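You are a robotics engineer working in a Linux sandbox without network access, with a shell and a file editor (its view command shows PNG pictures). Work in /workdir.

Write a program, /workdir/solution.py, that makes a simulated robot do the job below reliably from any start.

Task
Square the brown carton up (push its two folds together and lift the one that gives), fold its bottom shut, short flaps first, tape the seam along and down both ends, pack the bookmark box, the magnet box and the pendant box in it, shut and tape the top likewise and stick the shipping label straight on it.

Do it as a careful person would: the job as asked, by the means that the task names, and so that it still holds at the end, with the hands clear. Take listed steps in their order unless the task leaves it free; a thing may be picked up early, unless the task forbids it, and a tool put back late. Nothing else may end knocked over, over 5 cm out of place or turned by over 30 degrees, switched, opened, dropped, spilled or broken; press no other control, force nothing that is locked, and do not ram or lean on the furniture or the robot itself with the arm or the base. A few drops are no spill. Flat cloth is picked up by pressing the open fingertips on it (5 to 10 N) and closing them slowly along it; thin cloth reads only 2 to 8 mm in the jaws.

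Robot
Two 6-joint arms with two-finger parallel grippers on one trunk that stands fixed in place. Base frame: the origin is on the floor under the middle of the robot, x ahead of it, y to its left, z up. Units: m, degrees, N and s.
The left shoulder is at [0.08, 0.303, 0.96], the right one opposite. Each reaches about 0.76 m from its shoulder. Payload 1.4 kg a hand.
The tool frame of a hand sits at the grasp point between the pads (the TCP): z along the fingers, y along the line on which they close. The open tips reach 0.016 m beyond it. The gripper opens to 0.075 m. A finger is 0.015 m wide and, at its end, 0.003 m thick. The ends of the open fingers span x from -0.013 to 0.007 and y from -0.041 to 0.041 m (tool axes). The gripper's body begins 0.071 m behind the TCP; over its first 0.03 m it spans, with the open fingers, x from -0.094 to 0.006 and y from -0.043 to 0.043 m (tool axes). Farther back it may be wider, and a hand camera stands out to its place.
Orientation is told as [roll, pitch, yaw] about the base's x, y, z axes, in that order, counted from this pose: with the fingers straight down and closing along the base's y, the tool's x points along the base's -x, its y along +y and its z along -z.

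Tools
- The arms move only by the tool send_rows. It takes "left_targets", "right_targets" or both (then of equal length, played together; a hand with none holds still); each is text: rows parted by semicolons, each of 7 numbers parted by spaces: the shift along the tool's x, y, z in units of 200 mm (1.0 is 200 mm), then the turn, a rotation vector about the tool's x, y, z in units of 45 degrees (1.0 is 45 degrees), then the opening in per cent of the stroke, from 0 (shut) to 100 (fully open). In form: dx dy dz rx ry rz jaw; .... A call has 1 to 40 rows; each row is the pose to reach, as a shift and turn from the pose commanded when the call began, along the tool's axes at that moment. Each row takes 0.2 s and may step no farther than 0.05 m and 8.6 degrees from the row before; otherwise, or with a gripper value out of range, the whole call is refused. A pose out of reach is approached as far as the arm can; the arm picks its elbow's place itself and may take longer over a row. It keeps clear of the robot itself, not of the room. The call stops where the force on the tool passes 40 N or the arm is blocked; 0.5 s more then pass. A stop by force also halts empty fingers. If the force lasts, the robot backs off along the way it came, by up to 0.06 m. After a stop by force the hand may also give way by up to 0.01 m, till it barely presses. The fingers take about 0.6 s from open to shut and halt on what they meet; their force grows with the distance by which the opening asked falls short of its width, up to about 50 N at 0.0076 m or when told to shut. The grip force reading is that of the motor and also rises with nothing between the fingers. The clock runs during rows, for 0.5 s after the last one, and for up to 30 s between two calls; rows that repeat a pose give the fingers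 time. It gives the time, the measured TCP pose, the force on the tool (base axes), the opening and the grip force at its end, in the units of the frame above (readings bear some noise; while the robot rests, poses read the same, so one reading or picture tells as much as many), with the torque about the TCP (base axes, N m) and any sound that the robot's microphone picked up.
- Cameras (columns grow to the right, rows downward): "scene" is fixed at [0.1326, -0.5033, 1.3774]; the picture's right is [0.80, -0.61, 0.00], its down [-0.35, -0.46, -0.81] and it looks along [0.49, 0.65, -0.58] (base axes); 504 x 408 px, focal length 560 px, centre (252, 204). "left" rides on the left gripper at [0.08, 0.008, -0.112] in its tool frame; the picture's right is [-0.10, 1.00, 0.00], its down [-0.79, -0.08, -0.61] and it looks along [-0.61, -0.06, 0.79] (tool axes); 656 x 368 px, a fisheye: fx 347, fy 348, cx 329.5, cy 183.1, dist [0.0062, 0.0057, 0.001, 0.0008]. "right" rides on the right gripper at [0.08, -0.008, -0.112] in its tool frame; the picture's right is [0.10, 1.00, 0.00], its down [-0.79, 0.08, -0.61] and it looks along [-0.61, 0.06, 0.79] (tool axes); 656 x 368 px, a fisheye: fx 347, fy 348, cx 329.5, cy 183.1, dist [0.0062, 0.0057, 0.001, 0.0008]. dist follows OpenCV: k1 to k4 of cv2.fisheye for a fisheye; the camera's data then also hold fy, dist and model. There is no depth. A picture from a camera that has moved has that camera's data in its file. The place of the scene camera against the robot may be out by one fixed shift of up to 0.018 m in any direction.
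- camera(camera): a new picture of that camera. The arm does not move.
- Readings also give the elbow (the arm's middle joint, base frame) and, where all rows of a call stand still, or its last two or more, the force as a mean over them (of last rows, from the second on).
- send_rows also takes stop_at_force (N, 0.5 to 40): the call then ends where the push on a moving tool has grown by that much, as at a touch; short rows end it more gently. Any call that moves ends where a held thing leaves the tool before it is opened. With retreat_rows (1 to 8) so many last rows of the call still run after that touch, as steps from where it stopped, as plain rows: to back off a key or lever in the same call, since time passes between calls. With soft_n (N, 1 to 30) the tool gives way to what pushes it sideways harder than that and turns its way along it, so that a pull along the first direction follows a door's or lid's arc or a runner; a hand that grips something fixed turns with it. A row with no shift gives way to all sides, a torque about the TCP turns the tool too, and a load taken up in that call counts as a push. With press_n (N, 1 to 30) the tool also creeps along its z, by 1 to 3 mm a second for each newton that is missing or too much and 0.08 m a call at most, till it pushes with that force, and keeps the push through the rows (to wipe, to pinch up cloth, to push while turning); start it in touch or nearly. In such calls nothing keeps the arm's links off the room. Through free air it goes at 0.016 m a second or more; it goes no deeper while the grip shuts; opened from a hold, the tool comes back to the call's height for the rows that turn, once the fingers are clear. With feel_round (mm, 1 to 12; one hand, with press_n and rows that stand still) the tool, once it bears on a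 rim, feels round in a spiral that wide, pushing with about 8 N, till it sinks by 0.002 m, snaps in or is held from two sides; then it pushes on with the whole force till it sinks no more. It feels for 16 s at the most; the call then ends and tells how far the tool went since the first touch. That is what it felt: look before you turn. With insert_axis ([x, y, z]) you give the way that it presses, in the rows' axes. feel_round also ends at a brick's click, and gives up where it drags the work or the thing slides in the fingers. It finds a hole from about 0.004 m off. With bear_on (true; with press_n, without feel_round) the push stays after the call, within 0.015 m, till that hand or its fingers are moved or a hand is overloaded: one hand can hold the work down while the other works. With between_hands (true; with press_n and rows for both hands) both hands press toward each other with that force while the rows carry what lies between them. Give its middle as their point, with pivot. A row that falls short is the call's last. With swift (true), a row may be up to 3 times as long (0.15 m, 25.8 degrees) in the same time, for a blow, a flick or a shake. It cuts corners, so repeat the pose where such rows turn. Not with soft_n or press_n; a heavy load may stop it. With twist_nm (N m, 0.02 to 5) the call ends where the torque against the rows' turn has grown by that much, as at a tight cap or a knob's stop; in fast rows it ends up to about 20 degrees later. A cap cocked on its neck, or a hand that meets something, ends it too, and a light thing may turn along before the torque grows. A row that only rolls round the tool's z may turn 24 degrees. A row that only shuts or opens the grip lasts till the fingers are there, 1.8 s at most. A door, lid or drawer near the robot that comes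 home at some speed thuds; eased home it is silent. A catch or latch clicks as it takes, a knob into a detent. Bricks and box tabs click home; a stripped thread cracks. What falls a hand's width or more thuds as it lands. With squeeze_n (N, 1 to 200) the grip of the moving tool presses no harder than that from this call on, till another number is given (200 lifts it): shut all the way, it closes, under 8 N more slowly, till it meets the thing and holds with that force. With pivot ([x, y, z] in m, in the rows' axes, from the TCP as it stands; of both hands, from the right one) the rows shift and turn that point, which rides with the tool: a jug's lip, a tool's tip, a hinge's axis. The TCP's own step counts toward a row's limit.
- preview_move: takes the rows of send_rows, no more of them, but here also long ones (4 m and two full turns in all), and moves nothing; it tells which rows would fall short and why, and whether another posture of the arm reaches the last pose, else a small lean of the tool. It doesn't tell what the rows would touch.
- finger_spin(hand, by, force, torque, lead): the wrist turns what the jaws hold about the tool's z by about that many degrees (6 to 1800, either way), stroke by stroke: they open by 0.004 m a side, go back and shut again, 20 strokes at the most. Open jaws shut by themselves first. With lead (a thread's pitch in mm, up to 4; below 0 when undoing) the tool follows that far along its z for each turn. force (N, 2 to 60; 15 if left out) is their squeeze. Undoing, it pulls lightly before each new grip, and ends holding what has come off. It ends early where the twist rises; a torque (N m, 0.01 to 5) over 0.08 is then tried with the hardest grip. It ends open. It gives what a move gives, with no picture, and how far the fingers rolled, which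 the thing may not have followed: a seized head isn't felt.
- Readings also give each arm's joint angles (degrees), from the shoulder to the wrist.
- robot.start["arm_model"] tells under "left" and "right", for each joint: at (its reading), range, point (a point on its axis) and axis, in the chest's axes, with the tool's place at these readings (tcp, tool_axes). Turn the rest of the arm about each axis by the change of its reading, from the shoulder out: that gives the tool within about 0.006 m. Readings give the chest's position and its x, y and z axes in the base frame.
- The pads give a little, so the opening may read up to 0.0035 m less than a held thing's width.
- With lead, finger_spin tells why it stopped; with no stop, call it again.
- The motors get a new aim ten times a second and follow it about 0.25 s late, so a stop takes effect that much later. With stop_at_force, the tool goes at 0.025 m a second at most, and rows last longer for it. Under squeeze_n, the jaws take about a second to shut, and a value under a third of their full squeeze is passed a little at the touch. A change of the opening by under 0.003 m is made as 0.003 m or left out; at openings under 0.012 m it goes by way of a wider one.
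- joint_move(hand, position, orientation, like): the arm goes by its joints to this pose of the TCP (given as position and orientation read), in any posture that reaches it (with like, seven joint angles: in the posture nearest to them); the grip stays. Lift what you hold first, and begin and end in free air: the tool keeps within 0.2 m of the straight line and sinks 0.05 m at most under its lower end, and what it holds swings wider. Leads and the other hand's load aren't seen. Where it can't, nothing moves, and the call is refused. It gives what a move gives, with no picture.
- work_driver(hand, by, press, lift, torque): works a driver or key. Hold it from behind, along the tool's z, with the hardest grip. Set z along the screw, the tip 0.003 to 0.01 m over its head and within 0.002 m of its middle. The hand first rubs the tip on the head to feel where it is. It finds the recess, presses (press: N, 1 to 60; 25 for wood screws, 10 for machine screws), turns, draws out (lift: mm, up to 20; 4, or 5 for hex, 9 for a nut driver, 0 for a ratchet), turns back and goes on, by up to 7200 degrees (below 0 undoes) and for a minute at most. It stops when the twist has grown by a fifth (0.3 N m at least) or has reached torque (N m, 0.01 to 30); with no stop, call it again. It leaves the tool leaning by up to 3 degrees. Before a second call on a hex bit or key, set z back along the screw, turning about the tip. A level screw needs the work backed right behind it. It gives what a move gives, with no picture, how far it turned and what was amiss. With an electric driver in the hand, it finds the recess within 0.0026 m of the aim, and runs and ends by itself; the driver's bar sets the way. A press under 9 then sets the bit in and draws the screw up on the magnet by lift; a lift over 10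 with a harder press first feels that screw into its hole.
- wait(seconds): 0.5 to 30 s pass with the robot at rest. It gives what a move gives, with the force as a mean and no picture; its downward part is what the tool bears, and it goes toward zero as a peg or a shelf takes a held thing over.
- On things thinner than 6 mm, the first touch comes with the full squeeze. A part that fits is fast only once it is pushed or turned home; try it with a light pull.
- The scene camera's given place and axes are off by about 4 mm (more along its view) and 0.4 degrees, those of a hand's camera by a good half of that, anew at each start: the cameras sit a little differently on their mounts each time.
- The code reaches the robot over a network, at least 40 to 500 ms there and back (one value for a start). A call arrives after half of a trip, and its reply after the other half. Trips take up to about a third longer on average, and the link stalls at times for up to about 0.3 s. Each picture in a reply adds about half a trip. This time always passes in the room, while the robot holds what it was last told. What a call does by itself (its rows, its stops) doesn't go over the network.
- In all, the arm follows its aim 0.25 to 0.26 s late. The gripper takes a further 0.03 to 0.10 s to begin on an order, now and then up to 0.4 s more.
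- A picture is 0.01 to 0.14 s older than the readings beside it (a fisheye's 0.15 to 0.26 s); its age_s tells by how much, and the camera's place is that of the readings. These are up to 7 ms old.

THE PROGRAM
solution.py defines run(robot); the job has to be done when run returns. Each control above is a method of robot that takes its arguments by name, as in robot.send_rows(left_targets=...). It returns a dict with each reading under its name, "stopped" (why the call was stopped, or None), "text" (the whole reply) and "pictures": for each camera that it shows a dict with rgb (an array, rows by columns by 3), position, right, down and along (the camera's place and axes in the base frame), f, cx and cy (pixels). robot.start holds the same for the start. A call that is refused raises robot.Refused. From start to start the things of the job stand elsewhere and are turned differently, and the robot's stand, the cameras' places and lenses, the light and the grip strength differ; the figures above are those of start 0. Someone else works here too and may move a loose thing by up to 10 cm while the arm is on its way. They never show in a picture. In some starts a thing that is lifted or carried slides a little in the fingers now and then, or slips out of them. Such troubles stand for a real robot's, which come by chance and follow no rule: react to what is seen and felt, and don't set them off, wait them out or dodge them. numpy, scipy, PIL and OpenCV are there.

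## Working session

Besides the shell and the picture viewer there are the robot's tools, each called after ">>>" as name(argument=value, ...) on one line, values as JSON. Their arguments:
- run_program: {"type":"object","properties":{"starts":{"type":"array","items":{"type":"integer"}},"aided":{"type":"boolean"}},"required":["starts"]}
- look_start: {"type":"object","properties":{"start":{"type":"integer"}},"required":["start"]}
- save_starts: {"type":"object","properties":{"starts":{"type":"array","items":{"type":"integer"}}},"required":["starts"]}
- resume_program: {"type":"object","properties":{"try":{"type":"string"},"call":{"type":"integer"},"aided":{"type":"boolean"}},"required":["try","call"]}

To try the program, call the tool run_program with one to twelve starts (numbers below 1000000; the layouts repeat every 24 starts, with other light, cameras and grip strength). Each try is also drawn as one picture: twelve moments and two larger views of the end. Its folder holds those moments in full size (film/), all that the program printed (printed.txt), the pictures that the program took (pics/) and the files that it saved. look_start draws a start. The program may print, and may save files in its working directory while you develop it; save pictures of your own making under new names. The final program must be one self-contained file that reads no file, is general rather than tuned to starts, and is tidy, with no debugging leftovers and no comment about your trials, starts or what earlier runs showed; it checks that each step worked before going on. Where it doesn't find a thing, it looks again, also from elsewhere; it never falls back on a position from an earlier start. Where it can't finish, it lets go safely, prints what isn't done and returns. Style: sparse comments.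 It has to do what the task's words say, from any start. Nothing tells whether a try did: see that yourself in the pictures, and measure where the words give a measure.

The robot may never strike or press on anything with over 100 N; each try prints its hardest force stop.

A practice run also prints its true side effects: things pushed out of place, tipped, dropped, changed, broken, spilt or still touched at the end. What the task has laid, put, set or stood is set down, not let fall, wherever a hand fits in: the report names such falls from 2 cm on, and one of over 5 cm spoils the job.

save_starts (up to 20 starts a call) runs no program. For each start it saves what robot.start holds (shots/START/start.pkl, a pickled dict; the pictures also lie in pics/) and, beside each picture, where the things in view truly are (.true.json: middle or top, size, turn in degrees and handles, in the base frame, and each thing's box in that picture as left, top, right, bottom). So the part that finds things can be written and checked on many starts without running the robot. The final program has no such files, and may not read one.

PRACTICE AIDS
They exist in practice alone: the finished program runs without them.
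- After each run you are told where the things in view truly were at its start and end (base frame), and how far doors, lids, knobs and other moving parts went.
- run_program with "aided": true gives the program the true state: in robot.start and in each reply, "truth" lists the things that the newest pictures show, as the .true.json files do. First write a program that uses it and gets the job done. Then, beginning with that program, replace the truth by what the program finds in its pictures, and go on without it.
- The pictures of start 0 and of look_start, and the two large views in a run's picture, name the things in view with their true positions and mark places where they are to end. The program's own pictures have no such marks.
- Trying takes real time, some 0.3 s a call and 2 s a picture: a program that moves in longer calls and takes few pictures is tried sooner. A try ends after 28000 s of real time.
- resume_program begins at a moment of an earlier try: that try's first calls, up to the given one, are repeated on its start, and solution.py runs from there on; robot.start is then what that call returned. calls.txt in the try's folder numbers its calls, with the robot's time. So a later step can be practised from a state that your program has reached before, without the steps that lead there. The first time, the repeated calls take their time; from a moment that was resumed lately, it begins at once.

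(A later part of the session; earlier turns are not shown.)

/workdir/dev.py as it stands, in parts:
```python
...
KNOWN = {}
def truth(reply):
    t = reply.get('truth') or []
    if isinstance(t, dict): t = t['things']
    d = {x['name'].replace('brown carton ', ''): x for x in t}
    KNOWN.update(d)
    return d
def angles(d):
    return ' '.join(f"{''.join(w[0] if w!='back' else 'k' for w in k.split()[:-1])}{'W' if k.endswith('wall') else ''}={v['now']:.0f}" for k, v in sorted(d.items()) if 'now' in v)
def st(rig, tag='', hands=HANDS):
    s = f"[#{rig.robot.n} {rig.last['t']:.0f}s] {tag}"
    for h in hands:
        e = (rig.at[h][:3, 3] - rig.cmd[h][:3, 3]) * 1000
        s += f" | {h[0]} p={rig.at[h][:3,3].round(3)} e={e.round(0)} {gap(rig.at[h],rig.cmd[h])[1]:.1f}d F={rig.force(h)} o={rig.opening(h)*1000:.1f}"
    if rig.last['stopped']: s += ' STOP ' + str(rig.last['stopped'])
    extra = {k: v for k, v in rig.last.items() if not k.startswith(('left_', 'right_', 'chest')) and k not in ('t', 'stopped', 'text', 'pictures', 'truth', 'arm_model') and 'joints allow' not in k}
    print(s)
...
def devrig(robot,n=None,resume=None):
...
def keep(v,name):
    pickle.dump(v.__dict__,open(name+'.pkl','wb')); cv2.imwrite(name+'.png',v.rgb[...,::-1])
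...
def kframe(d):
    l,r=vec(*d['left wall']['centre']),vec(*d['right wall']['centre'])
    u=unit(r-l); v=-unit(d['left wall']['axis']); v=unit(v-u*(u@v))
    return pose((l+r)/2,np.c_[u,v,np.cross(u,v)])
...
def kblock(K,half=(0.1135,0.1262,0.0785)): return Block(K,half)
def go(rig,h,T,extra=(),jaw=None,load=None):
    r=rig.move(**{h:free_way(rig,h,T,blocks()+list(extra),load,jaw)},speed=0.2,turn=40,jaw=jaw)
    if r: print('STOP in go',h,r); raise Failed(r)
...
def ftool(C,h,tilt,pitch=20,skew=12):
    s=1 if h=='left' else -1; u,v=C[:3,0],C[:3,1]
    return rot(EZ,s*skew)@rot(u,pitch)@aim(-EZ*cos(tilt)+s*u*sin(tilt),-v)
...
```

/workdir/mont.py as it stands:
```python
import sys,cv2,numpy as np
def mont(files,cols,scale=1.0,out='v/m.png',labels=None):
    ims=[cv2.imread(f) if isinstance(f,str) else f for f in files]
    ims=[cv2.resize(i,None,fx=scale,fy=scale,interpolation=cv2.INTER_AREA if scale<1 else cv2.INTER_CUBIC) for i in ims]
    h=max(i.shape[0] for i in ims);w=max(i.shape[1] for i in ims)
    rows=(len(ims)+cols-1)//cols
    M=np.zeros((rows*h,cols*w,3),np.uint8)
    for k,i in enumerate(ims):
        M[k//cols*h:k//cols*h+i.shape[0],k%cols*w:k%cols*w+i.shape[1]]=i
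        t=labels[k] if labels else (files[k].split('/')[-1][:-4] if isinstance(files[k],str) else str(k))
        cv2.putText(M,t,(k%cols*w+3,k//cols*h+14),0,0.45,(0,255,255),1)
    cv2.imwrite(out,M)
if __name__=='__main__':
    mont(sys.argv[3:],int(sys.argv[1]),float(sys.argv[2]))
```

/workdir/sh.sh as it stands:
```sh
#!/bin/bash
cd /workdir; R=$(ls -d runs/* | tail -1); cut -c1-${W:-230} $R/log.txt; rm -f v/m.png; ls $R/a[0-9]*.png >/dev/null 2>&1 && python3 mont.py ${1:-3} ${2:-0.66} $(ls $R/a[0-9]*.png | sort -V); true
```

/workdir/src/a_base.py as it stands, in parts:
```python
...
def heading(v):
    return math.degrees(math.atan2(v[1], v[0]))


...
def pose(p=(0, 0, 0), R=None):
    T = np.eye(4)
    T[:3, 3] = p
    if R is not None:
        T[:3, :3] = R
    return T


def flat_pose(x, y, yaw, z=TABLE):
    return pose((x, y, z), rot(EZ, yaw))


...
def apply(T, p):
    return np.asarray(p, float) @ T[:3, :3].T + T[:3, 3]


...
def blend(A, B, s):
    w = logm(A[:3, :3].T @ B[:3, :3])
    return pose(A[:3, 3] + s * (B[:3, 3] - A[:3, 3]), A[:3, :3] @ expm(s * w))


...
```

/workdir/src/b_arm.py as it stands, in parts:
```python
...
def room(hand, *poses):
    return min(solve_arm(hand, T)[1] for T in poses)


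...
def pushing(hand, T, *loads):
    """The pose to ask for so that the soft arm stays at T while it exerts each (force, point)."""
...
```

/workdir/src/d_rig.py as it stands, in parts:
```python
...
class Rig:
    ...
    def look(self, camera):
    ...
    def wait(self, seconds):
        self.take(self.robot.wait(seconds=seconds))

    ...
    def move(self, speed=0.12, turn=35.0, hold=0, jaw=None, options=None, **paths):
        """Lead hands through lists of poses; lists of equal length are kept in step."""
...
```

>>> resume_program(try="027_start1", call=44, aided=true)

```text
start 1: the program ran to its end; ended at 185 s after 77 calls; force stops 0; side effects: order label is still touched; picture: runs/032_start1/film.png
truly, at the start (base frame, m): brown carton middle [0.359, -0.075, 0.742], turned -83.0 degrees; bookmark box middle [0.398, 0.344, 0.751], turned 74.0 degrees; brown carton inside top [0.315, -0.081, 0.818], turned -83.0 degrees; magnet box middle [0.403, 0.149, 0.755], turned -177.0 degrees; pendant box middle [0.579, -0.071, 0.757], turned 59.0 degrees; shipping label middle [0.54, 0.128, 0.815], turned -110.0 degrees; brown carton left bottom flap middle [0.27, -0.051, 0.748], turned to 0.0 degrees (shut 90.0, open 0.0); brown carton left wall middle [0.354, -0.04, 0.748], turned to 2.0 degrees (shut 90.0, open 0.0); brown carton front bottom flap middle [0.271, -0.087, 0.742], turned to 0.0 degrees (shut 90.0, open 0.0); brown carton back wall middle [0.378, -0.224, 0.751], turned to 178.0 degrees (shut 90.0, open 0.0); brown carton back bottom flap middle [0.29, -0.235, 0.751], turned to 0.0 degrees (shut 90.0, open 0.0); brown carton left top flap middle [0.439, -0.03, 0.748], turned to 0.0 degrees (shut 90.0, open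 0.0); brown carton front top flap middle [0.447, -0.064, 0.742], turned to 0.0 degrees (shut 90.0, open 0.0); brown carton right bottom flap middle [0.298, -0.27, 0.744], turned to -0.0 degrees (shut 90.0, open 0.0); brown carton right wall middle [0.383, -0.259, 0.744], turned to 2.0 degrees (shut 90.0, open 0.0); brown carton back top flap middle [0.466, -0.212, 0.751], turned to 0.0 degrees (shut 90.0, open 0.0)
truly, at the end (base frame, m): brown carton middle [0.361, -0.102, 0.742], turned -118.0 degrees; bookmark box middle [0.398, 0.344, 0.751], turned 74.0 degrees; brown carton inside top [0.322, -0.081, 0.818], turned -118.0 degrees; magnet box middle [0.403, 0.149, 0.755], turned -177.0 degrees; pendant box middle [0.579, -0.071, 0.757], turned 59.0 degrees; shipping label middle [0.578, 0.12, 0.818], turned -114.0 degrees; brown carton left wall middle [0.414, -0.001, 0.819], turned to 91.6 degrees (shut 90.0, open 0.0); brown carton right wall middle [0.31, -0.199, 0.819], turned to 91.6 degrees (shut 90.0, open 0.0); brown carton left top flap middle [0.489, -0.041, 0.819], turned to 1.3 degrees (shut 90.0, open 0.0); brown carton left bottom flap middle [0.339, 0.038, 0.819], turned to -0.0 degrees (shut 90.0, open 0.0); brown carton right top flap middle [0.386, -0.239, 0.819], turned to -0.0 degrees (shut 90.0, open 0.0); brown carton right bottom flap middle [0.235, -0.16, 0.819], turned to -0.0 degrees (shut 90.0, open 0.0); brown carton back wall middle [0.363, -0.098, 0.895], turned to 88.4 degrees (shut 90.0, open 0.0); brown carton back top flap middle [0.442, -0.139, 0.895], turned to 0.0 degrees (shut 90.0, open 0.0); brown carton back bottom flap middle [0.284, -0.057, 0.895], turned to 0.0 degrees (shut 90.0, open 0.0); label feeder middle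 [0.602, 0.109, 0.777], turned -114.0 degrees
truly, parts that move: brown carton left bottom flap turns from 90 (shut) to 0 (open) degrees: 0 at the start, 0 to 0 on the way, -0 at the end; brown carton left wall turns from 90 (shut) to 0 (open) degrees: 2 at the start, 2 to 97.5 on the way, 91.6 at the end; brown carton front bottom flap turns from 90 (shut) to 0 (open) degrees: 0 at the start, 0 to 0.2 on the way, 0.2 at the end; brown carton back wall turns from 90 (shut) to 0 (open) degrees: 178 at the start, 82.5 to 178 on the way, 88.4 at the end; brown carton back bottom flap turns from 90 (shut) to 0 (open) degrees: 0 at the start, 0 to 0 on the way, 0 at the end; brown carton left top flap turns from 90 (shut) to 0 (open) degrees: 0 at the start, 0 to 1.3 on the way, 1.3 at the end; brown carton front top flap turns from 90 (shut) to 0 (open) degrees: 0 at the start, 0 to 0.9 on the way, 0.9 at the end; brown carton right bottom flap turns from 90 (shut) to 0 (open) degrees: -0 at the start, -0 to -0 on the way, -0 at the end
```

```bash
cd /workdir; sed -i 's/array(//g; s/)//g' $(ls -d runs/* | tail -1)/log.txt; W=200 ./sh.sh 4 0.6
```

```text
26 40 180 0.075 8 ends [[19.,  0.], [19.,  0.]] [-0.4 -4.4 -1.7]
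30 40 180 0.075 8 ends [[20.,  0.], [20.,  0.]] [-0.7 -6.  -0.7]
22 40 180 0.075 8 ends [[18., 18.], [18., 18.]] [-1.5 -5.6 -1.9]
30 40 180 0 8 ends [[18.,  0.], [18.,  0.]] [-2.  -4.8 -1.7]
26 30 0 0.075 8 ends [[20.,  0.], [20.,  0.]] [-2.1 -4.9 -2. ]
30 30 0 0.075 8 ends [[13.,  0.], [13.,  0.]] [-1.8 -4.8 -1.5]
34 30 0 0.075 8 ends [[12.,  0.], [12.,  0.]] [-2.9 -4.8 -2.3]
40 30 0 room 0.7955902627982709
40 30 0 room 0.7955902627982709
55 30 0 room -1.9367462974404361
   !#106 {'right hand out of reach, approached as far as the arm can': "row 10 (row 10: the arm would meet the robot's body; short by 0.01 m and 8.0 degrees"}
25 30 -90 0 8 ends [[13.,  0.], [13.,  0.]] [-1.9 -3.4 -0.7]
40 30 -90 room 1.37435739660134
60 10 -90 0 8 ends [[16., 16.], [16., 16.]] [-4.2 -6.5 -1.7]
```

```bash
cd /workdir
cat >> dev.py <<'E'
def kq(rig,name=None):
    d={}
    for c in ('scene','left','right'):
        v=rig.look(c); d.update(truth(rig.seen))
        if name and c=='scene': keep(v,name)
        if 'left wall' in d and 'right wall' in d: return kframe(d)
def kp(K): return f"c={K[:3,3].round(3)} u={K[:3,0].round(2)} v={K[:3,1].round(2)} "+angles({k:x for k,x in KNOWN.items() if k=='left wall' or abs(x.get('now',0))>2 and 'flap' in k})
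def level(K): return flat_pose(K[0,3],K[1,3],heading(K[:3,0]))
def hinge(C,h,p,pitch,F=0,g=0,tilt=30,skew=0):
    # C: level frame (x=u); p: point on the carton's middle plane
    n=C[:3,0]*(1 if h=='left' else -1); R=ftool(C,h,tilt,pitch,skew)
    c=vec(-0.003,0.003*np.sign(R[:,1]@n),0.016); q=p-n*(0.1135+g); T=pose(q-R@c,R)
    return pushing(h,T,(n*F+EZ*0.6*(F>0),q))
E
cat > solution.py <<'E'
import sys; sys.path.insert(0,'/workdir')
from dev import *
def run(robot):
    rig=devrig(robot,1,('027_start1',44))
    K=kq(rig); C=level(K); K=pose(K[:3,3],C[:3,:3]); u=C[:3,0]
    H=apply(K,(0,-0.034,0.0)); P=apply(K,(0,0.125,-0.076))
    for h in HANDS: go(rig,h,hinge(C,h,H,25,0,0.025),[kblock(K)],0)
    rig.move(**{h:[hinge(C,h,H,25,0,0.002),hinge(C,h,H,25,8)] for h in HANDS},speed=0.04,hold=2); st(rig,'clamped')
    for i,a in enumerate((10,25,45,65,80,90)):
        p=P+rot(u,-a)@(H-P)-C[:3,1]*0.2*a/90+EZ*0.012
        print(p,[room(h,hinge(C,h,p,25,8)) for h in HANDS])
        rig.move(**{h:hinge(C,h,p,25,8) for h in HANDS},speed=0.06,hold=2); st(rig,str(a)); print('   ',kp(kq(rig,f'a{i}')))
E
```

```text
(no output)
```

>>> resume_program(try="027_start1", call=44, aided=true)

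```text
start 1: the program ran to its end; ended at 87 s after 16 calls; force stops 0; side effects: order right is still touched; order left is still touched; picture: runs/033_start1/film.png
truly, at the start (base frame, m): brown carton middle [0.359, -0.075, 0.742], turned -83.0 degrees; bookmark box middle [0.398, 0.344, 0.751], turned 74.0 degrees; brown carton inside top [0.315, -0.081, 0.818], turned -83.0 degrees; magnet box middle [0.403, 0.149, 0.755], turned -177.0 degrees; pendant box middle [0.579, -0.071, 0.757], turned 59.0 degrees; shipping label middle [0.54, 0.128, 0.815], turned -110.0 degrees; brown carton left bottom flap middle [0.27, -0.051, 0.748], turned to 0.0 degrees (shut 90.0, open 0.0); brown carton left wall middle [0.354, -0.04, 0.748], turned to 2.0 degrees (shut 90.0, open 0.0); brown carton front bottom flap middle [0.271, -0.087, 0.742], turned to 0.0 degrees (shut 90.0, open 0.0); brown carton back wall middle [0.378, -0.224, 0.751], turned to 178.0 degrees (shut 90.0, open 0.0); brown carton back bottom flap middle [0.29, -0.235, 0.751], turned to 0.0 degrees (shut 90.0, open 0.0); brown carton left top flap middle [0.439, -0.03, 0.748], turned to 0.0 degrees (shut 90.0, open 0.0); brown carton front top flap middle [0.447, -0.064, 0.742], turned to 0.0 degrees (shut 90.0, open 0.0); brown carton right bottom flap middle [0.298, -0.27, 0.744], turned to -0.0 degrees (shut 90.0, open 0.0); brown carton right wall middle [0.383, -0.259, 0.744], turned to 2.0 degrees (shut 90.0, open 0.0); brown carton back top flap middle [0.466, -0.212, 0.751], turned to 0.0 degrees (shut 90.0, open 0.0)
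truly, at the end (base frame, m): brown carton middle [0.323, -0.087, 0.864], turned -102.0 degrees; bookmark box middle [0.398, 0.344, 0.751], turned 74.0 degrees; brown carton inside top [0.388, -0.1, 0.923], turned -102.0 degrees; magnet box middle [0.403, 0.149, 0.755], turned -177.0 degrees; pendant box middle [0.579, -0.071, 0.757], turned 59.0 degrees; shipping label middle [0.54, 0.128, 0.815], turned -110.0 degrees; brown carton left bottom flap middle [0.403, 0.014, 0.962], turned to -0.0 degrees (shut 90.0, open 0.0); brown carton right bottom flap middle [0.357, -0.205, 0.963], turned to -0.0 degrees (shut 90.0, open 0.0); brown carton right wall middle [0.375, -0.209, 0.88], turned to 91.8 degrees (shut 90.0, open 0.0); brown carton left wall middle [0.42, 0.01, 0.879], turned to 91.8 degrees (shut 90.0, open 0.0); brown carton right top flap middle [0.391, -0.213, 0.797], turned to -0.0 degrees (shut 90.0, open 0.0); brown carton left top flap middle [0.436, 0.005, 0.795], turned to 1.3 degrees (shut 90.0, open 0.0); brown carton front bottom flap middle [0.305, -0.082, 0.95], turned to 0.0 degrees (shut 90.0, open 0.0); brown carton back bottom flap middle [0.453, -0.108, 0.982], turned to 0.0 degrees (shut 90.0, open 0.0); brown carton back wall middle [0.471, -0.112, 0.895], turned to 88.2 degrees (shut 90.0, open 0.0); brown carton front top flap middle [0.343, -0.092, 0.777], turned to 4.4 degrees (shut 90.0, open 0.0)
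truly, parts that move: brown carton left bottom flap turns from 90 (shut) to 0 (open) degrees: 0 at the start, 0 to 0 on the way, -0 at the end; brown carton left wall turns from 90 (shut) to 0 (open) degrees: 2 at the start, 2 to 92.4 on the way, 91.8 at the end; brown carton front bottom flap turns from 90 (shut) to 0 (open) degrees: 0 at the start, 0 to 0 on the way, 0 at the end; brown carton back wall turns from 90 (shut) to 0 (open) degrees: 178 at the start, 87.6 to 178 on the way, 88.2 at the end; brown carton back bottom flap turns from 90 (shut) to 0 (open) degrees: 0 at the start, 0 to 0 on the way, 0 at the end; brown carton left top flap turns from 90 (shut) to 0 (open) degrees: 0 at the start, 0 to 1.3 on the way, 1.3 at the end; brown carton front top flap turns from 90 (shut) to 0 (open) degrees: 0 at the start, 0 to 4.4 on the way, 4.4 at the end; brown carton right bottom flap turns from 90 (shut) to 0 (open) degrees: -0 at the start, -0 to -0 on the way, -0 at the end
```

```bash
cd /workdir; W=200 ./sh.sh 6 0.45
```

```text
[#48 76s] clamped | l p=[0.371 0.034 0.832] e=[  1.  17. -10.] 5.2d F=[1.1 9.6 1.9] o=0.0 | r p=[ 0.33  -0.207  0.832] e=[ -3. -14.  -8.] 5.2d F=[-3.7 -8.7  1.7] o=0.0
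[ 0.352  -0.0866  0.8575] [55.201193197713636, 29.0085652977788]
[#49 78s] 10 | l p=[0.364 0.035 0.866] e=[  1.  17. -14.] 5.4d F=[ 1.2  7.2 -2.3] o=0.0 | r p=[ 0.323 -0.206  0.869] e=[ -3. -15.  -9.] 5.4d F=[-0.7 -7.4 -1.6] o=0.0
    c=[ 0.386 -0.094  0.851] u=[-0.17 -0.98  0.01] v=[ 0.98 -0.17 -0.07] lW=90
[ 0.3501 -0.0863  0.8911] [58.75184762869533, 33.79254456576979]
[#51 80s] 25 | l p=[0.363 0.036 0.9  ] e=[  3.  17. -13.] 5.4d F=[ 1.3  5.9 -2. ] o=0.0 | r p=[ 0.322 -0.206  0.902] e=[ -1. -15. -10.] 5.2d F=[-1.3 -7.6 -1.2] o=0.0
    c=[ 0.38  -0.094  0.87 ] u=[-0.17 -0.99  0.02] v=[ 0.87 -0.16 -0.46] lW=89
[ 0.3588 -0.0878  0.9212] [63.261329038857156, 40.67194273780069]
[#53 82s] 45 | l p=[0.37  0.035 0.93 ] e=[  1.  18. -13.] 5.7d F=[ 0.6  6.2 -0.9] o=0.0 | r p=[ 0.333 -0.208  0.931] e=[  1. -15. -11.] 5.4d F=[-1.9 -6.5 -2.2] o=0.0
    c=[ 0.38  -0.094  0.89 ] u=[-0.16 -0.99  0.03] v=[ 0.67 -0.13 -0.73] lW=87
[ 0.3745 -0.0905  0.9312] [62.35938947884975, 45.442176189312505]
[#55 84s] 65 | l p=[0.387 0.031 0.943] e=[  3.  17. -10.] 5.4d F=[-1.1  6.8 -0.9] o=0.0 | r p=[ 0.348 -0.211  0.942] e=[  0. -16.  -9.] 5.7d F=[-2.  -5.3 -1.6] o=0.0
    c=[ 0.386 -0.096  0.896] u=[-0.16 -0.99  0.04] v=[ 0.4  -0.1  -0.91] lW=87
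[ 0.3865 -0.0926  0.9248] [62.38591144655507, 46.61517344592707]
[#57 85s] 80 | l p=[0.399 0.029 0.937] e=[  3.  17. -10.] 5.3d F=[-0.6  6.4 -0.6] o=0.0 | r p=[ 0.355 -0.213  0.936] e=[ -4. -16.  -9.] 5.7d F=[-2.5 -6.6 -0.7] o=0.0
    c=[ 0.391 -0.097  0.888] u=[-0.18 -0.98  0.04] v=[ 0.29 -0.09 -0.95] lW=88
[ 0.393  -0.0937  0.914 ] [62.20122627668309, 46.058519279892266]
[#59 87s] 90 | l p=[0.41  0.025 0.931] e=[ 7. 14. -5.] 5.1d F=[-1.3  7.9  3. ] o=0.0 | r p=[ 0.361 -0.215  0.924] e=[ -4. -17. -10.] 6.1d F=[-2.3 -8.1  0.6] o=0.0
    c=[ 0.397 -0.099  0.88 ] u=[-0.2  -0.98  0.  ] v=[ 0.2  -0.05 -0.98] ft=4 lW=92
```

View /workdir/v/m.png

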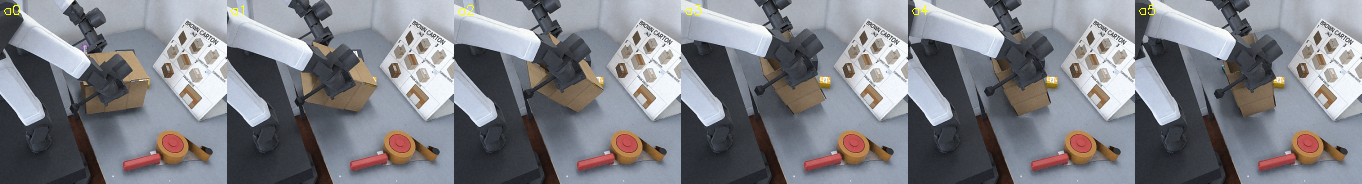

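```bash
cd /workdir
cat > solution.py <<'E'
import sys; sys.path.insert(0,'/workdir')
from dev import *
def run(robot):
    rig=devrig(robot,1,('027_start1',44))
    K=kq(rig); C=level(K); K=pose(K[:3,3],C[:3,:3]); C1=flat_pose(0.41,-0.08,-65)
    H=apply(K,(0,-0.034,0.0))
    for h in HANDS: go(rig,h,hinge(C,h,H,30,0,0.025),[kblock(K)],0)
    rig.move(**{h:[hinge(C,h,H,30,0,0.002),hinge(C,h,H,30,8)] for h in HANDS},speed=0.04,hold=2); st(rig,'clamped')
    def way(*keys):
        P={h:[] for h in HANDS}
        for s,z,pitch in keys:
            D=blend(C,C1,s); p=H*(1-s)+C1[:3,3]*s; p[2]=TABLE+z
            for h in HANDS: P[h].append(hinge(D,h,p,pitch,8))
        print([room(h,*P[h]) for h in HANDS]); return P
    rig.move(**way((0,0.13,30),(0.1,0.17,30),(0.3,0.195,25),(0.5,0.2,20),(0.75,0.195,15),(1,0.19,5)),speed=0.06,hold=2); print('   ',kp(kq(rig,'a0')))
    rig.move(**way((1,0.172,5)),speed=0.03,hold=2); print('   ',kp(kq(rig,'a1')))
    rig.move(**way((1,0.16,5)),speed=0.03,hold=2); print('   ',kp(kq(rig,'a2'))); st(rig,'down')
    p=C1[:3,3]+EZ*0.16
    rig.move(**{h:[hinge(C1,h,p,5,0,0.002),hinge(C1,h,p,10,0,0.03),hinge(C1,h,p+EZ*0.07,20,0,0.03)] for h in HANDS},speed=0.04); print('   ',kp(kq(rig,'a3')))
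E
```

```text
(no output)
```

>>> resume_program(try="027_start1", call=44, aided=true)

```text
start 1: the program ran to its end; ended at 89 s after 12 calls; force stops 0; side effects: none; picture: runs/034_start1/film.png
truly, at the start (base frame, m): brown carton middle [0.359, -0.075, 0.742], turned -83.0 degrees; bookmark box middle [0.398, 0.344, 0.751], turned 74.0 degrees; brown carton inside top [0.315, -0.081, 0.818], turned -83.0 degrees; magnet box middle [0.403, 0.149, 0.755], turned -177.0 degrees; pendant box middle [0.579, -0.071, 0.757], turned 59.0 degrees; shipping label middle [0.54, 0.128, 0.815], turned -110.0 degrees; brown carton left bottom flap middle [0.27, -0.051, 0.748], turned to 0.0 degrees (shut 90.0, open 0.0); brown carton left wall middle [0.354, -0.04, 0.748], turned to 2.0 degrees (shut 90.0, open 0.0); brown carton front bottom flap middle [0.271, -0.087, 0.742], turned to 0.0 degrees (shut 90.0, open 0.0); brown carton back wall middle [0.378, -0.224, 0.751], turned to 178.0 degrees (shut 90.0, open 0.0); brown carton back bottom flap middle [0.29, -0.235, 0.751], turned to 0.0 degrees (shut 90.0, open 0.0); brown carton left top flap middle [0.439, -0.03, 0.748], turned to 0.0 degrees (shut 90.0, open 0.0); brown carton front top flap middle [0.447, -0.064, 0.742], turned to 0.0 degrees (shut 90.0, open 0.0); brown carton right bottom flap middle [0.298, -0.27, 0.744], turned to -0.0 degrees (shut 90.0, open 0.0); brown carton right wall middle [0.383, -0.259, 0.744], turned to 2.0 degrees (shut 90.0, open 0.0); brown carton back top flap middle [0.466, -0.212, 0.751], turned to 0.0 degrees (shut 90.0, open 0.0)
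truly, at the end (base frame, m): brown carton middle [0.332, -0.126, 0.742], turned -68.0 degrees; bookmark box middle [0.398, 0.344, 0.751], turned 74.0 degrees; brown carton inside top [0.29, -0.142, 0.818], turned -68.0 degrees; magnet box middle [0.403, 0.149, 0.755], turned -177.0 degrees; pendant box middle [0.579, -0.071, 0.757], turned 59.0 degrees; shipping label middle [0.54, 0.128, 0.815], turned -110.0 degrees; brown carton back top flap middle [0.415, -0.096, 0.895], turned to 0.2 degrees (shut 90.0, open 0.0); brown carton right top flap middle [0.452, -0.199, 0.818], turned to 1.0 degrees (shut 90.0, open 0.0); brown carton left top flap middle [0.37, 0.007, 0.819], turned to 1.3 degrees (shut 90.0, open 0.0); brown carton back wall middle [0.333, -0.129, 0.895], turned to 91.4 degrees (shut 90.0, open 0.0); brown carton left wall middle [0.291, -0.024, 0.819], turned to 88.6 degrees (shut 90.0, open 0.0); brown carton right wall middle [0.374, -0.231, 0.819], turned to 88.6 degrees (shut 90.0, open 0.0); brown carton left bottom flap middle [0.212, -0.056, 0.819], turned to 0.9 degrees (shut 90.0, open 0.0); brown carton back bottom flap middle [0.25, -0.162, 0.895], turned to 0.4 degrees (shut 90.0, open 0.0); brown carton right bottom flap middle [0.295, -0.263, 0.818], turned to -0.0 degrees (shut 90.0, open 0.0); red tape gun middle [0.442, -0.443, 0.769], turned -9.0 degrees
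truly, parts that move: brown carton left bottom flap turns from 90 (shut) to 0 (open) degrees: 0 at the start, 0 to 0.9 on the way, 0.9 at the end; brown carton left wall turns from 90 (shut) to 0 (open) degrees: 2 at the start, 2 to 92.4 on the way, 88.6 at the end; brown carton front bottom flap turns from 90 (shut) to 0 (open) degrees: 0 at the start, 0 to 0 on the way, 0 at the end; brown carton back wall turns from 90 (shut) to 0 (open) degrees: 178 at the start, 87.6 to 178 on the way, 91.4 at the end; brown carton back bottom flap turns from 90 (shut) to 0 (open) degrees: 0 at the start, 0 to 0.4 on the way, 0.4 at the end; brown carton left top flap turns from 90 (shut) to 0 (open) degrees: 0 at the start, 0 to 1.3 on the way, 1.3 at the end; brown carton front top flap turns from 90 (shut) to 0 (open) degrees: 0 at the start, 0 to 0 on the way, 0 at the end; brown carton right bottom flap turns from 90 (shut) to 0 (open) degrees: -0 at the start, -0 to -0 on the way, -0 at the end
```

```bash
cd /workdir; W=200 ./sh.sh 4 0.6; tail -1 $(ls -d runs/* | tail -1)/calls.txt
```

```text
[#48 77s] clamped | l p=[0.37  0.034 0.83 ] e=[  2.  17. -11.] 5.5d F=[0.2 8.  1.3] o=0.0 | r p=[ 0.328 -0.207  0.831] e=[ -3. -15.  -8.] 5.0d F=[-3.6 -9.2  2.3] o=0.0
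[53.00779533519726, -5.079566799569079]
OUT OF REACH right (array([  6.0237,  50.0784,  46.0845,  93.0796,  54.9124, -21.2279]), -5.079566799569079)
OUT OF REACH right (array([  6.0237,  50.0784,  46.0845,  93.0796,  54.9124, -21.2279]), -5.079566799569079)
OUT OF REACH right (array([  6.0237,  50.0784,  46.0845,  93.0796,  54.9124, -21.2279]), -5.079566799569079)
   !#49 {'right hand out of reach, approached as far as the arm can': 'row 18 (row 18: joint 4 at its end (1 is at the shoulder); short by 0.005 m and 2.0 degrees)'}
    c=[ 0.428 -0.074  0.9  ] u=[ 0.42 -0.91  0.04] v=[ 0.55  0.22 -0.8 ] lW=88
[57.73089817956634, -0.46126045845272756]
OUT OF REACH right (array([  6.0237,  49.8602,  47.5157,  91.8715,  54.9124, -21.2279]), -3.8714745101009385)
OUT OF REACH right (array([  6.0237,  49.6857,  48.8646,  90.7019,  54.9124, -21.2279]), -2.70189355894712)
OUT OF REACH right (array([  6.0237,  49.5507,  50.14  ,  89.5664,  54.9124, -21.2279]), -1.566359826303028)
    c=[ 0.426 -0.076  0.883] u=[ 0.42 -0.91  0.  ] v=[ 0.51  0.24 -0.83] lW=90
[57.73089817956643, 2.3590690572606263]
    c=[ 0.422 -0.078  0.882] u=[ 0.42 -0.91  0.  ] v=[ 0.52  0.24 -0.82] lW=90
[#54 85s] down | l p=[0.354 0.027 0.918] e=[-17.  17. -12.] 6.2d F=[-3.2  6.1  2.8] o=0.0 | r p=[ 0.452 -0.197  0.917] e=[  6. -20.  -6.] 6.7d F=[ 1.9 -9.1  3.7] o=0.0
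    c=[ 0.332 -0.128  0.819] u=[ 0.37 -0.93  0.  ] v=[ 0.93  0.37 -0.  ] lW=89
56 89.2 s camera
```

View /workdir/v/m.png

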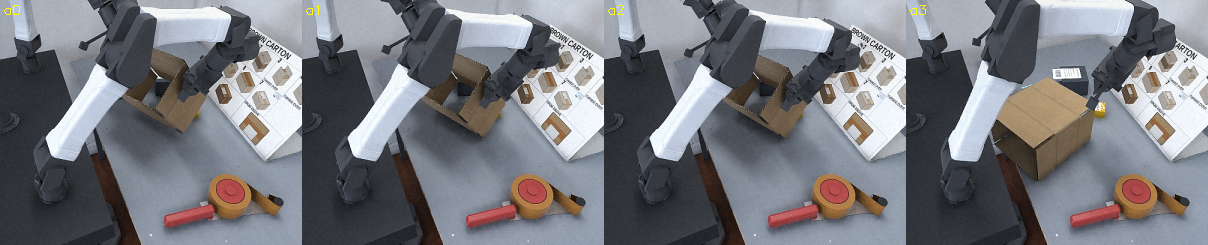

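```bash
cd /workdir; cat > solution.py <<'E'
import sys; sys.path.insert(0,'/workdir')
from dev import *
def run(robot):
    rig=devrig(robot,1,('027_start1',44))
    K=kq(rig); C=level(K); K=pose(K[:3,3],C[:3,:3]); C1=flat_pose(0.41,-0.08,-65)
    H=apply(K,(0,-0.036,0.0)); F=5
    hg=lambda *a:hinge(*a,skew=9)
    for h in HANDS: go(rig,h,hg(C,h,H,30,0,0.025),[kblock(K)],0)
    rig.move(**{h:[hg(C,h,H,30,0,0.002),hg(C,h,H,30,F,0)] for h in HANDS},speed=0.04,hold=2); st(rig,'clamped')
    def way(*keys):
        P={h:[] for h in HANDS}
        for s,z,pitch in keys:
            D=blend(C,C1,s); p=H*(1-s)+C1[:3,3]*s; p[2]=TABLE+z
            for h in HANDS: P[h].append(hg(D,h,p,pitch,F,0))
        print([room(h,*P[h]) for h in HANDS]); return P
    rig.move(**way((0,0.13,30),(0.1,0.17,30),(0.3,0.195,28),(0.5,0.2,25),(0.75,0.195,22),(1,0.19,20)),speed=0.06,hold=2); print('   ',kp(kq(rig,'a0')))
    rig.move(**way((1,0.174,20)),speed=0.03,hold=2); print('   ',kp(kq(rig,'a1')))
    rig.move(**way((1,0.162,20)),speed=0.03,hold=2); print('   ',kp(kq(rig,'a2'))); st(rig,'down')
    p=C1[:3,3]+EZ*0.162
    rig.move(**{h:[hg(C1,h,p,20,0,0.002),hg(C1,h,p,20,0,0.03),hg(C1,h,p+EZ*0.05,25,0,0.03)] for h in HANDS},speed=0.04); print('   ',kp(kq(rig,'a3')))
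E
```

```text
(no output)
```

>>> resume_program(try="027_start1", call=44, aided=true)

```text
start 1: the program ran to its end; ended at 88 s after 12 calls; force stops 0; side effects: none; picture: runs/035_start1/film.png
truly, at the start (base frame, m): brown carton middle [0.359, -0.075, 0.742], turned -83.0 degrees; bookmark box middle [0.398, 0.344, 0.751], turned 74.0 degrees; brown carton inside top [0.315, -0.081, 0.818], turned -83.0 degrees; magnet box middle [0.403, 0.149, 0.755], turned -177.0 degrees; pendant box middle [0.579, -0.071, 0.757], turned 59.0 degrees; shipping label middle [0.54, 0.128, 0.815], turned -110.0 degrees; brown carton left bottom flap middle [0.27, -0.051, 0.748], turned to 0.0 degrees (shut 90.0, open 0.0); brown carton left wall middle [0.354, -0.04, 0.748], turned to 2.0 degrees (shut 90.0, open 0.0); brown carton front bottom flap middle [0.271, -0.087, 0.742], turned to 0.0 degrees (shut 90.0, open 0.0); brown carton back wall middle [0.378, -0.224, 0.751], turned to 178.0 degrees (shut 90.0, open 0.0); brown carton back bottom flap middle [0.29, -0.235, 0.751], turned to 0.0 degrees (shut 90.0, open 0.0); brown carton left top flap middle [0.439, -0.03, 0.748], turned to 0.0 degrees (shut 90.0, open 0.0); brown carton front top flap middle [0.447, -0.064, 0.742], turned to 0.0 degrees (shut 90.0, open 0.0); brown carton right bottom flap middle [0.298, -0.27, 0.744], turned to -0.0 degrees (shut 90.0, open 0.0); brown carton right wall middle [0.383, -0.259, 0.744], turned to 2.0 degrees (shut 90.0, open 0.0); brown carton back top flap middle [0.466, -0.212, 0.751], turned to 0.0 degrees (shut 90.0, open 0.0)
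truly, at the end (base frame, m): brown carton middle [0.332, -0.11, 0.866], turned -64.0 degrees; bookmark box middle [0.398, 0.344, 0.751], turned 74.0 degrees; brown carton inside top [0.402, -0.076, 0.911], turned -64.0 degrees; magnet box middle [0.403, 0.149, 0.755], turned -177.0 degrees; pendant box middle [0.579, -0.071, 0.757], turned 59.0 degrees; shipping label middle [0.54, 0.128, 0.815], turned -110.0 degrees; brown carton left bottom flap middle [0.356, 0.019, 0.951], turned to -0.0 degrees (shut 90.0, open 0.0); brown carton right bottom flap middle [0.452, -0.183, 0.951], turned to 0.6 degrees (shut 90.0, open 0.0); brown carton left wall middle [0.356, 0.019, 0.866], turned to 85.0 degrees (shut 90.0, open 0.0); brown carton right wall middle [0.452, -0.183, 0.866], turned to 85.0 degrees (shut 90.0, open 0.0); brown carton front bottom flap middle [0.332, -0.11, 0.955], turned to 0.0 degrees (shut 90.0, open 0.0); brown carton back bottom flap middle [0.476, -0.055, 0.955], turned to 0.0 degrees (shut 90.0, open 0.0); brown carton left top flap middle [0.356, 0.018, 0.782], turned to 1.3 degrees (shut 90.0, open 0.0); brown carton right top flap middle [0.452, -0.183, 0.782], turned to -0.0 degrees (shut 90.0, open 0.0); brown carton back wall middle [0.476, -0.055, 0.866], turned to 95.0 degrees (shut 90.0, open 0.0); brown carton front top flap middle [0.332, -0.11, 0.778], turned to -0.5 degrees (shut 90.0, open 0.0)
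truly, parts that move: brown carton left bottom flap turns from 90 (shut) to 0 (open) degrees: 0 at the start, 0 to 0 on the way, -0 at the end; brown carton left wall turns from 90 (shut) to 0 (open) degrees: 2 at the start, 2 to 92.4 on the way, 85 at the end; brown carton front bottom flap turns from 90 (shut) to 0 (open) degrees: 0 at the start, 0 to 0 on the way, 0 at the end; brown carton back wall turns from 90 (shut) to 0 (open) degrees: 178 at the start, 87.6 to 178 on the way, 95 at the end; brown carton back bottom flap turns from 90 (shut) to 0 (open) degrees: 0 at the start, 0 to 0 on the way, 0 at the end; brown carton left top flap turns from 90 (shut) to 0 (open) degrees: 0 at the start, 0 to 1.3 on the way, 1.3 at the end; brown carton front top flap turns from 90 (shut) to 0 (open) degrees: 0 at the start, -3.2 to 0 on the way, -0.5 at the end; brown carton right bottom flap turns from 90 (shut) to 0 (open) degrees: -0 at the start, -0 to 0.6 on the way, 0.6 at the end
```

```bash
cd /workdir; W=200 ./sh.sh 4 0.6; tail -1 $(ls -d runs/* | tail -1)/calls.txt
```

```text
[#48 76s] clamped | l p=[0.367 0.034 0.83 ] e=[ 1. 13. -7.] 3.8d F=[-0.3  5.4  1.8] o=0.0 | r p=[ 0.325 -0.207  0.83 ] e=[ -3. -11.  -6.] 4.2d F=[-2.8 -7.1  2.5] o=0.0
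[49.25972640147742, 23.996490892582813]
    c=[ 0.403 -0.085  0.88 ] u=[ 0.42 -0.91 -0.02] v=[-0.04  0.   -1.  ] lW=87
[50.12480384034531, 32.516770812350245]
    c=[ 0.403 -0.085  0.866] u=[ 0.43 -0.9   0.  ] v=[-0.  0. -1.] lW=86
[50.12480384034714, 35.019435433026274]
    c=[ 0.407 -0.082  0.866] u=[ 0.43 -0.9   0.  ] v=[-0.  0. -1.] ft=-3 lW=86
[#54 84s] down | l p=[0.353 0.029 0.916] e=[ -8.  18. -11.] 5.4d F=[-2.8  5.8  2.4] o=0.0 | r p=[ 0.457 -0.193  0.924] e=[ 13. -10.   6.] 3.7d F=[  1.8 -11.   16.2] o=0.0
    c=[ 0.404 -0.082  0.866] u=[ 0.43 -0.9   0.  ] v=[-0.  0. -1.] lW=85
56 88.1 s camera
```

View /workdir/v/m.png

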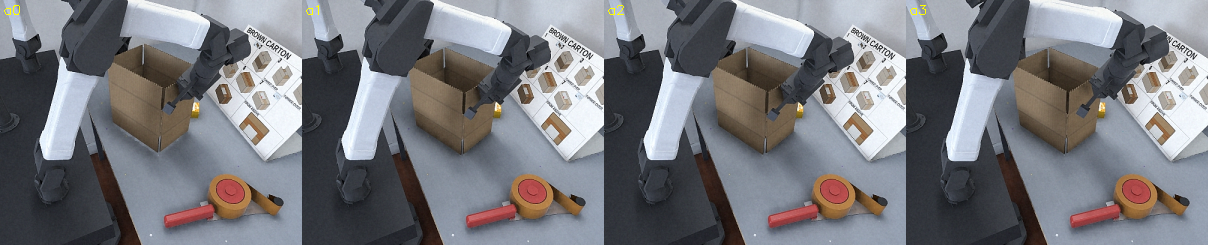

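```bash
cd /workdir
cat >> dev.py <<'E'
def flaps(rig,name=None,cams=('scene',)):
    for c in cams:
        v=rig.look(c); d=truth(rig.seen)
        if name and c==cams[0]: keep(v,name)
    K=kframe(KNOWN); print('     ',name,kp(K),[(k,x) for k,x in KNOWN.items() if 'tape' in k and 'gun' not in k] or '')
    return K
def sflap(C,h,th,zs=0.1725,r=0.05,tilt=30,pitch=20,w=-0.01,g=0,F=0):
    s=1 if h=='left' else -1; n=C[:3,0]*s
    d=n*sin(th)+EZ*cos(th); m=-n*cos(th)+EZ*sin(th)
    q=apply(C,(-s*0.11,w,zs))+d*r+m*(0.0035+g); R=ftool(C,h,tilt,pitch,0)
    c=min([vec(x,y,0.016) for x in (0.006,-0.012) for y in (-0.003,0.003)],key=lambda c:(R@c)@m)
    T=pose(q-R@vec(-0.003,0,0.016)-m*((R@(c-vec(-0.003,0,0.016)))@m),R)
    return pushing(h,T,(-m*F,q))
E
cat > solution.py <<'E'
import sys; sys.path.insert(0,'/workdir')
from dev import *
def run(robot):
    rig=devrig(robot,1,('035_start1',56))
    K=kframe(KNOWN); C=level(K)
    rig.move(**{h:[sflap(C,h,0,g=0.02),sflap(C,h,0,g=0.003)] for h in HANDS},speed=0.05,hold=1)
    i=0
    for seq in ((15,30),(45,60),(75,90),None,(60,75,90,105),(120,),(135,),None):
        if seq is None:
            rig.move(**{h:[sflap(C,h,t,tilt=25) for t in range(last,30,-15)] for h in HANDS},speed=0.05,hold=1); flaps(rig); rig.wait(5); flaps(rig,f'a{i}')
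        else:
            last=seq[-1]
            print([room(h,sflap(C,h,last,tilt=25)) for h in HANDS])
            rig.move(**{h:[sflap(C,h,t,tilt=25,F=1) for t in seq] for h in HANDS},speed=0.05,hold=1); st(rig,str(last)); flaps(rig,f'a{i}')
        i+=1
E
```

```text
(no output)
```

>>> resume_program(try="035_start1", call=56, aided=true)

```text
start 1: the program ran to its end; ended at 117 s after 21 calls; force stops 0; side effects: none; picture: runs/036_start1/film.png
truly, at the start (base frame, m): brown carton middle [0.359, -0.075, 0.742], turned -83.0 degrees; bookmark box middle [0.398, 0.344, 0.751], turned 74.0 degrees; brown carton inside top [0.315, -0.081, 0.818], turned -83.0 degrees; magnet box middle [0.403, 0.149, 0.755], turned -177.0 degrees; pendant box middle [0.579, -0.071, 0.757], turned 59.0 degrees; shipping label middle [0.54, 0.128, 0.815], turned -110.0 degrees; brown carton left bottom flap middle [0.27, -0.051, 0.748], turned to 0.0 degrees (shut 90.0, open 0.0); brown carton left wall middle [0.354, -0.04, 0.748], turned to 2.0 degrees (shut 90.0, open 0.0); brown carton front bottom flap middle [0.271, -0.087, 0.742], turned to 0.0 degrees (shut 90.0, open 0.0); brown carton back wall middle [0.378, -0.224, 0.751], turned to 178.0 degrees (shut 90.0, open 0.0); brown carton back bottom flap middle [0.29, -0.235, 0.751], turned to 0.0 degrees (shut 90.0, open 0.0); brown carton left top flap middle [0.439, -0.03, 0.748], turned to 0.0 degrees (shut 90.0, open 0.0); brown carton front top flap middle [0.447, -0.064, 0.742], turned to 0.0 degrees (shut 90.0, open 0.0); brown carton right bottom flap middle [0.298, -0.27, 0.744], turned to -0.0 degrees (shut 90.0, open 0.0); brown carton right wall middle [0.383, -0.259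, 0.744], turned to 2.0 degrees (shut 90.0, open 0.0); brown carton back top flap middle [0.466, -0.212, 0.751], turned to 0.0 degrees (shut 90.0, open 0.0)
truly, at the end (base frame, m): brown carton middle [0.333, -0.113, 0.866], turned -65.0 degrees; bookmark box middle [0.398, 0.344, 0.751], turned 74.0 degrees; brown carton inside top [0.403, -0.08, 0.911], turned -65.0 degrees; magnet box middle [0.403, 0.149, 0.755], turned -177.0 degrees; pendant box middle [0.579, -0.071, 0.757], turned 59.0 degrees; shipping label middle [0.54, 0.128, 0.815], turned -110.0 degrees; brown carton left bottom flap middle [0.37, -0.013, 0.93], turned to 64.2 degrees (shut 90.0, open 0.0); brown carton right bottom flap middle [0.438, -0.153, 0.929], turned to 64.9 degrees (shut 90.0, open 0.0); brown carton front bottom flap middle [0.333, -0.113, 0.955], turned to -1.5 degrees (shut 90.0, open 0.0); brown carton left wall middle [0.357, 0.018, 0.866], turned to 87.4 degrees (shut 90.0, open 0.0); brown carton right wall middle [0.452, -0.184, 0.866], turned to 87.4 degrees (shut 90.0, open 0.0); brown carton back bottom flap middle [0.476, -0.053, 0.955], turned to -1.5 degrees (shut 90.0, open 0.0); brown carton back wall middle [0.475, -0.054, 0.866], turned to 92.6 degrees (shut 90.0, open 0.0); brown carton left top flap middle [0.358, 0.018, 0.782], turned to 1.3 degrees (shut 90.0, open 0.0); brown carton right top flap middle [0.452, -0.185, 0.782], turned to -0.0 degrees (shut 90.0, open 0.0); brown carton front top flap middle [0.334, -0.113, 0.778], turned to 0.1 degrees (shut 90.0, open 0.0)
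truly, parts that move: brown carton left bottom flap turns from 90 (shut) to 0 (open) degrees: 0 at the start, 0 to 122.7 on the way, 64.2 at the end; brown carton left wall turns from 90 (shut) to 0 (open) degrees: 2 at the start, 2 to 92.4 on the way, 87.4 at the end; brown carton front bottom flap turns from 90 (shut) to 0 (open) degrees: 0 at the start, -2.8 to 0 on the way, -1.5 at the end; brown carton back wall turns from 90 (shut) to 0 (open) degrees: 178 at the start, 87.6 to 178 on the way, 92.6 at the end; brown carton back bottom flap turns from 90 (shut) to 0 (open) degrees: 0 at the start, -2.4 to 0 on the way, -1.5 at the end; brown carton left top flap turns from 90 (shut) to 0 (open) degrees: 0 at the start, 0 to 1.3 on the way, 1.3 at the end; brown carton front top flap turns from 90 (shut) to 0 (open) degrees: 0 at the start, -3.2 to 0.1 on the way, 0.1 at the end; brown carton right bottom flap turns from 90 (shut) to 0 (open) degrees: -0 at the start, -0 to 123.8 on the way, 64.9 at the end
```

```bash
cd /workdir; W=200 ./sh.sh 4 0.6; tail -1 $(ls -d runs/* | tail -1)/calls.txt
```

```text
[48.97737924955533, 22.915444119068667]
[#58 92s] 30 | l p=[0.34  0.007 0.969] e=[-7. 10. -4.] 2.7d F=[-3.2  6.1  2.6] o=0.0 | r p=[ 0.435 -0.185  0.97 ] e=[ 6. -9. -2.] 3.2d F=[ 4.2 -5.2  2.6] o=0.0
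      a0 c=[ 0.404 -0.083  0.866] u=[ 0.43 -0.9   0.  ] v=[-0.  0. -1.] lb=22 lW=85 rb=18 
[51.571299639405424, 28.991347671884824]
[#60 93s] 60 | l p=[ 0.348 -0.011  0.954] e=[-7. 10. -2.] 2.8d F=[-4.5  5.2  4.9] o=0.0 | r p=[ 0.427 -0.165  0.955] e=[ 7. -7. -0.] 2.6d F=[ 3.4 -4.4  4.7] o=0.0
      a1 c=[ 0.405 -0.083  0.866] u=[ 0.43 -0.9   0.  ] v=[-0.  0. -1.] kb=-2 fb=-3 lb=55 lW=85 rb=53 
[53.44793253870628, 35.08942278587614]
[#62 95s] 90 | l p=[ 0.356 -0.022  0.932] e=[-2.  5.  1.] 0.8d F=[-1.   1.4  4.6] o=0.0 | r p=[ 0.421 -0.154  0.933] e=[ 5. -3.  1.] 2.2d F=[ 0.8 -2.4  3.1] o=0.0
      a2 c=[ 0.406 -0.082  0.866] u=[ 0.42 -0.91  0.  ] v=[-0.  0. -1.] lb=88 lW=87 rb=87 
      None c=[ 0.404 -0.083  0.866] u=[ 0.43 -0.9   0.  ] v=[-0.  0. -1.] lb=48 lW=87 rb=45 
      a3 c=[ 0.404 -0.083  0.866] u=[ 0.43 -0.9   0.  ] v=[-0.  0. -1.] lb=48 lW=87 rb=45 
[53.428845644761665, 37.8503463348772]
[#68 105s] 105 | l p=[ 0.357 -0.027  0.921] e=[0. 0. 4.] 0.6d F=[-0.9  0.8  3.4] o=0.0 | r p=[ 0.419 -0.154  0.922] e=[ 2. -3.  3.] 0.5d F=[-0.3 -1.2  4.4] o=0.0
      a4 c=[ 0.404 -0.083  0.866] u=[ 0.43 -0.9   0.  ] v=[-0.  0. -1.] lb=100 lW=87 rb=99 
[53.5509308384604, 40.214210461532616]
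[#70 106s] 120 | l p=[ 0.36  -0.028  0.911] e=[ 4. -4.  7.] 2.1d F=[ 1.2 -0.2  3.2] o=0.0 | r p=[ 0.419 -0.152  0.911] e=[0. 2. 4.] 1.1d F=[-0.7 -0.2  3.2] o=0.0
      a5 c=[ 0.404 -0.083  0.866] u=[ 0.43 -0.9   0.  ] v=[-0.  0. -1.] lb=110 lW=87 rb=111 
[53.82294281712703, 41.96746292241221]
[#72 108s] 135 | l p=[ 0.358 -0.024  0.9  ] e=[ 6. -6.  7.] 2.4d F=[ 1.4 -1.9  2.6] o=0.0 | r p=[ 0.42  -0.156  0.898] e=[-2.  4.  4.] 1.4d F=[-3.4 -0.1  1.7] o=0.0
      a6 c=[ 0.404 -0.083  0.866] u=[ 0.43 -0.9   0.  ] v=[-0.  0. -1.] lb=123 lW=87 rb=124 
      None c=[ 0.404 -0.083  0.866] u=[ 0.43 -0.9   0.  ] v=[-0.  0. -1.] lb=64 lW=87 rb=65 
      a7 c=[ 0.404 -0.083  0.866] u=[ 0.43 -0.9   0.  ] v=[-0.  0. -1.] lb=64 lW=87 rb=65 
77 116.6 s camera
```

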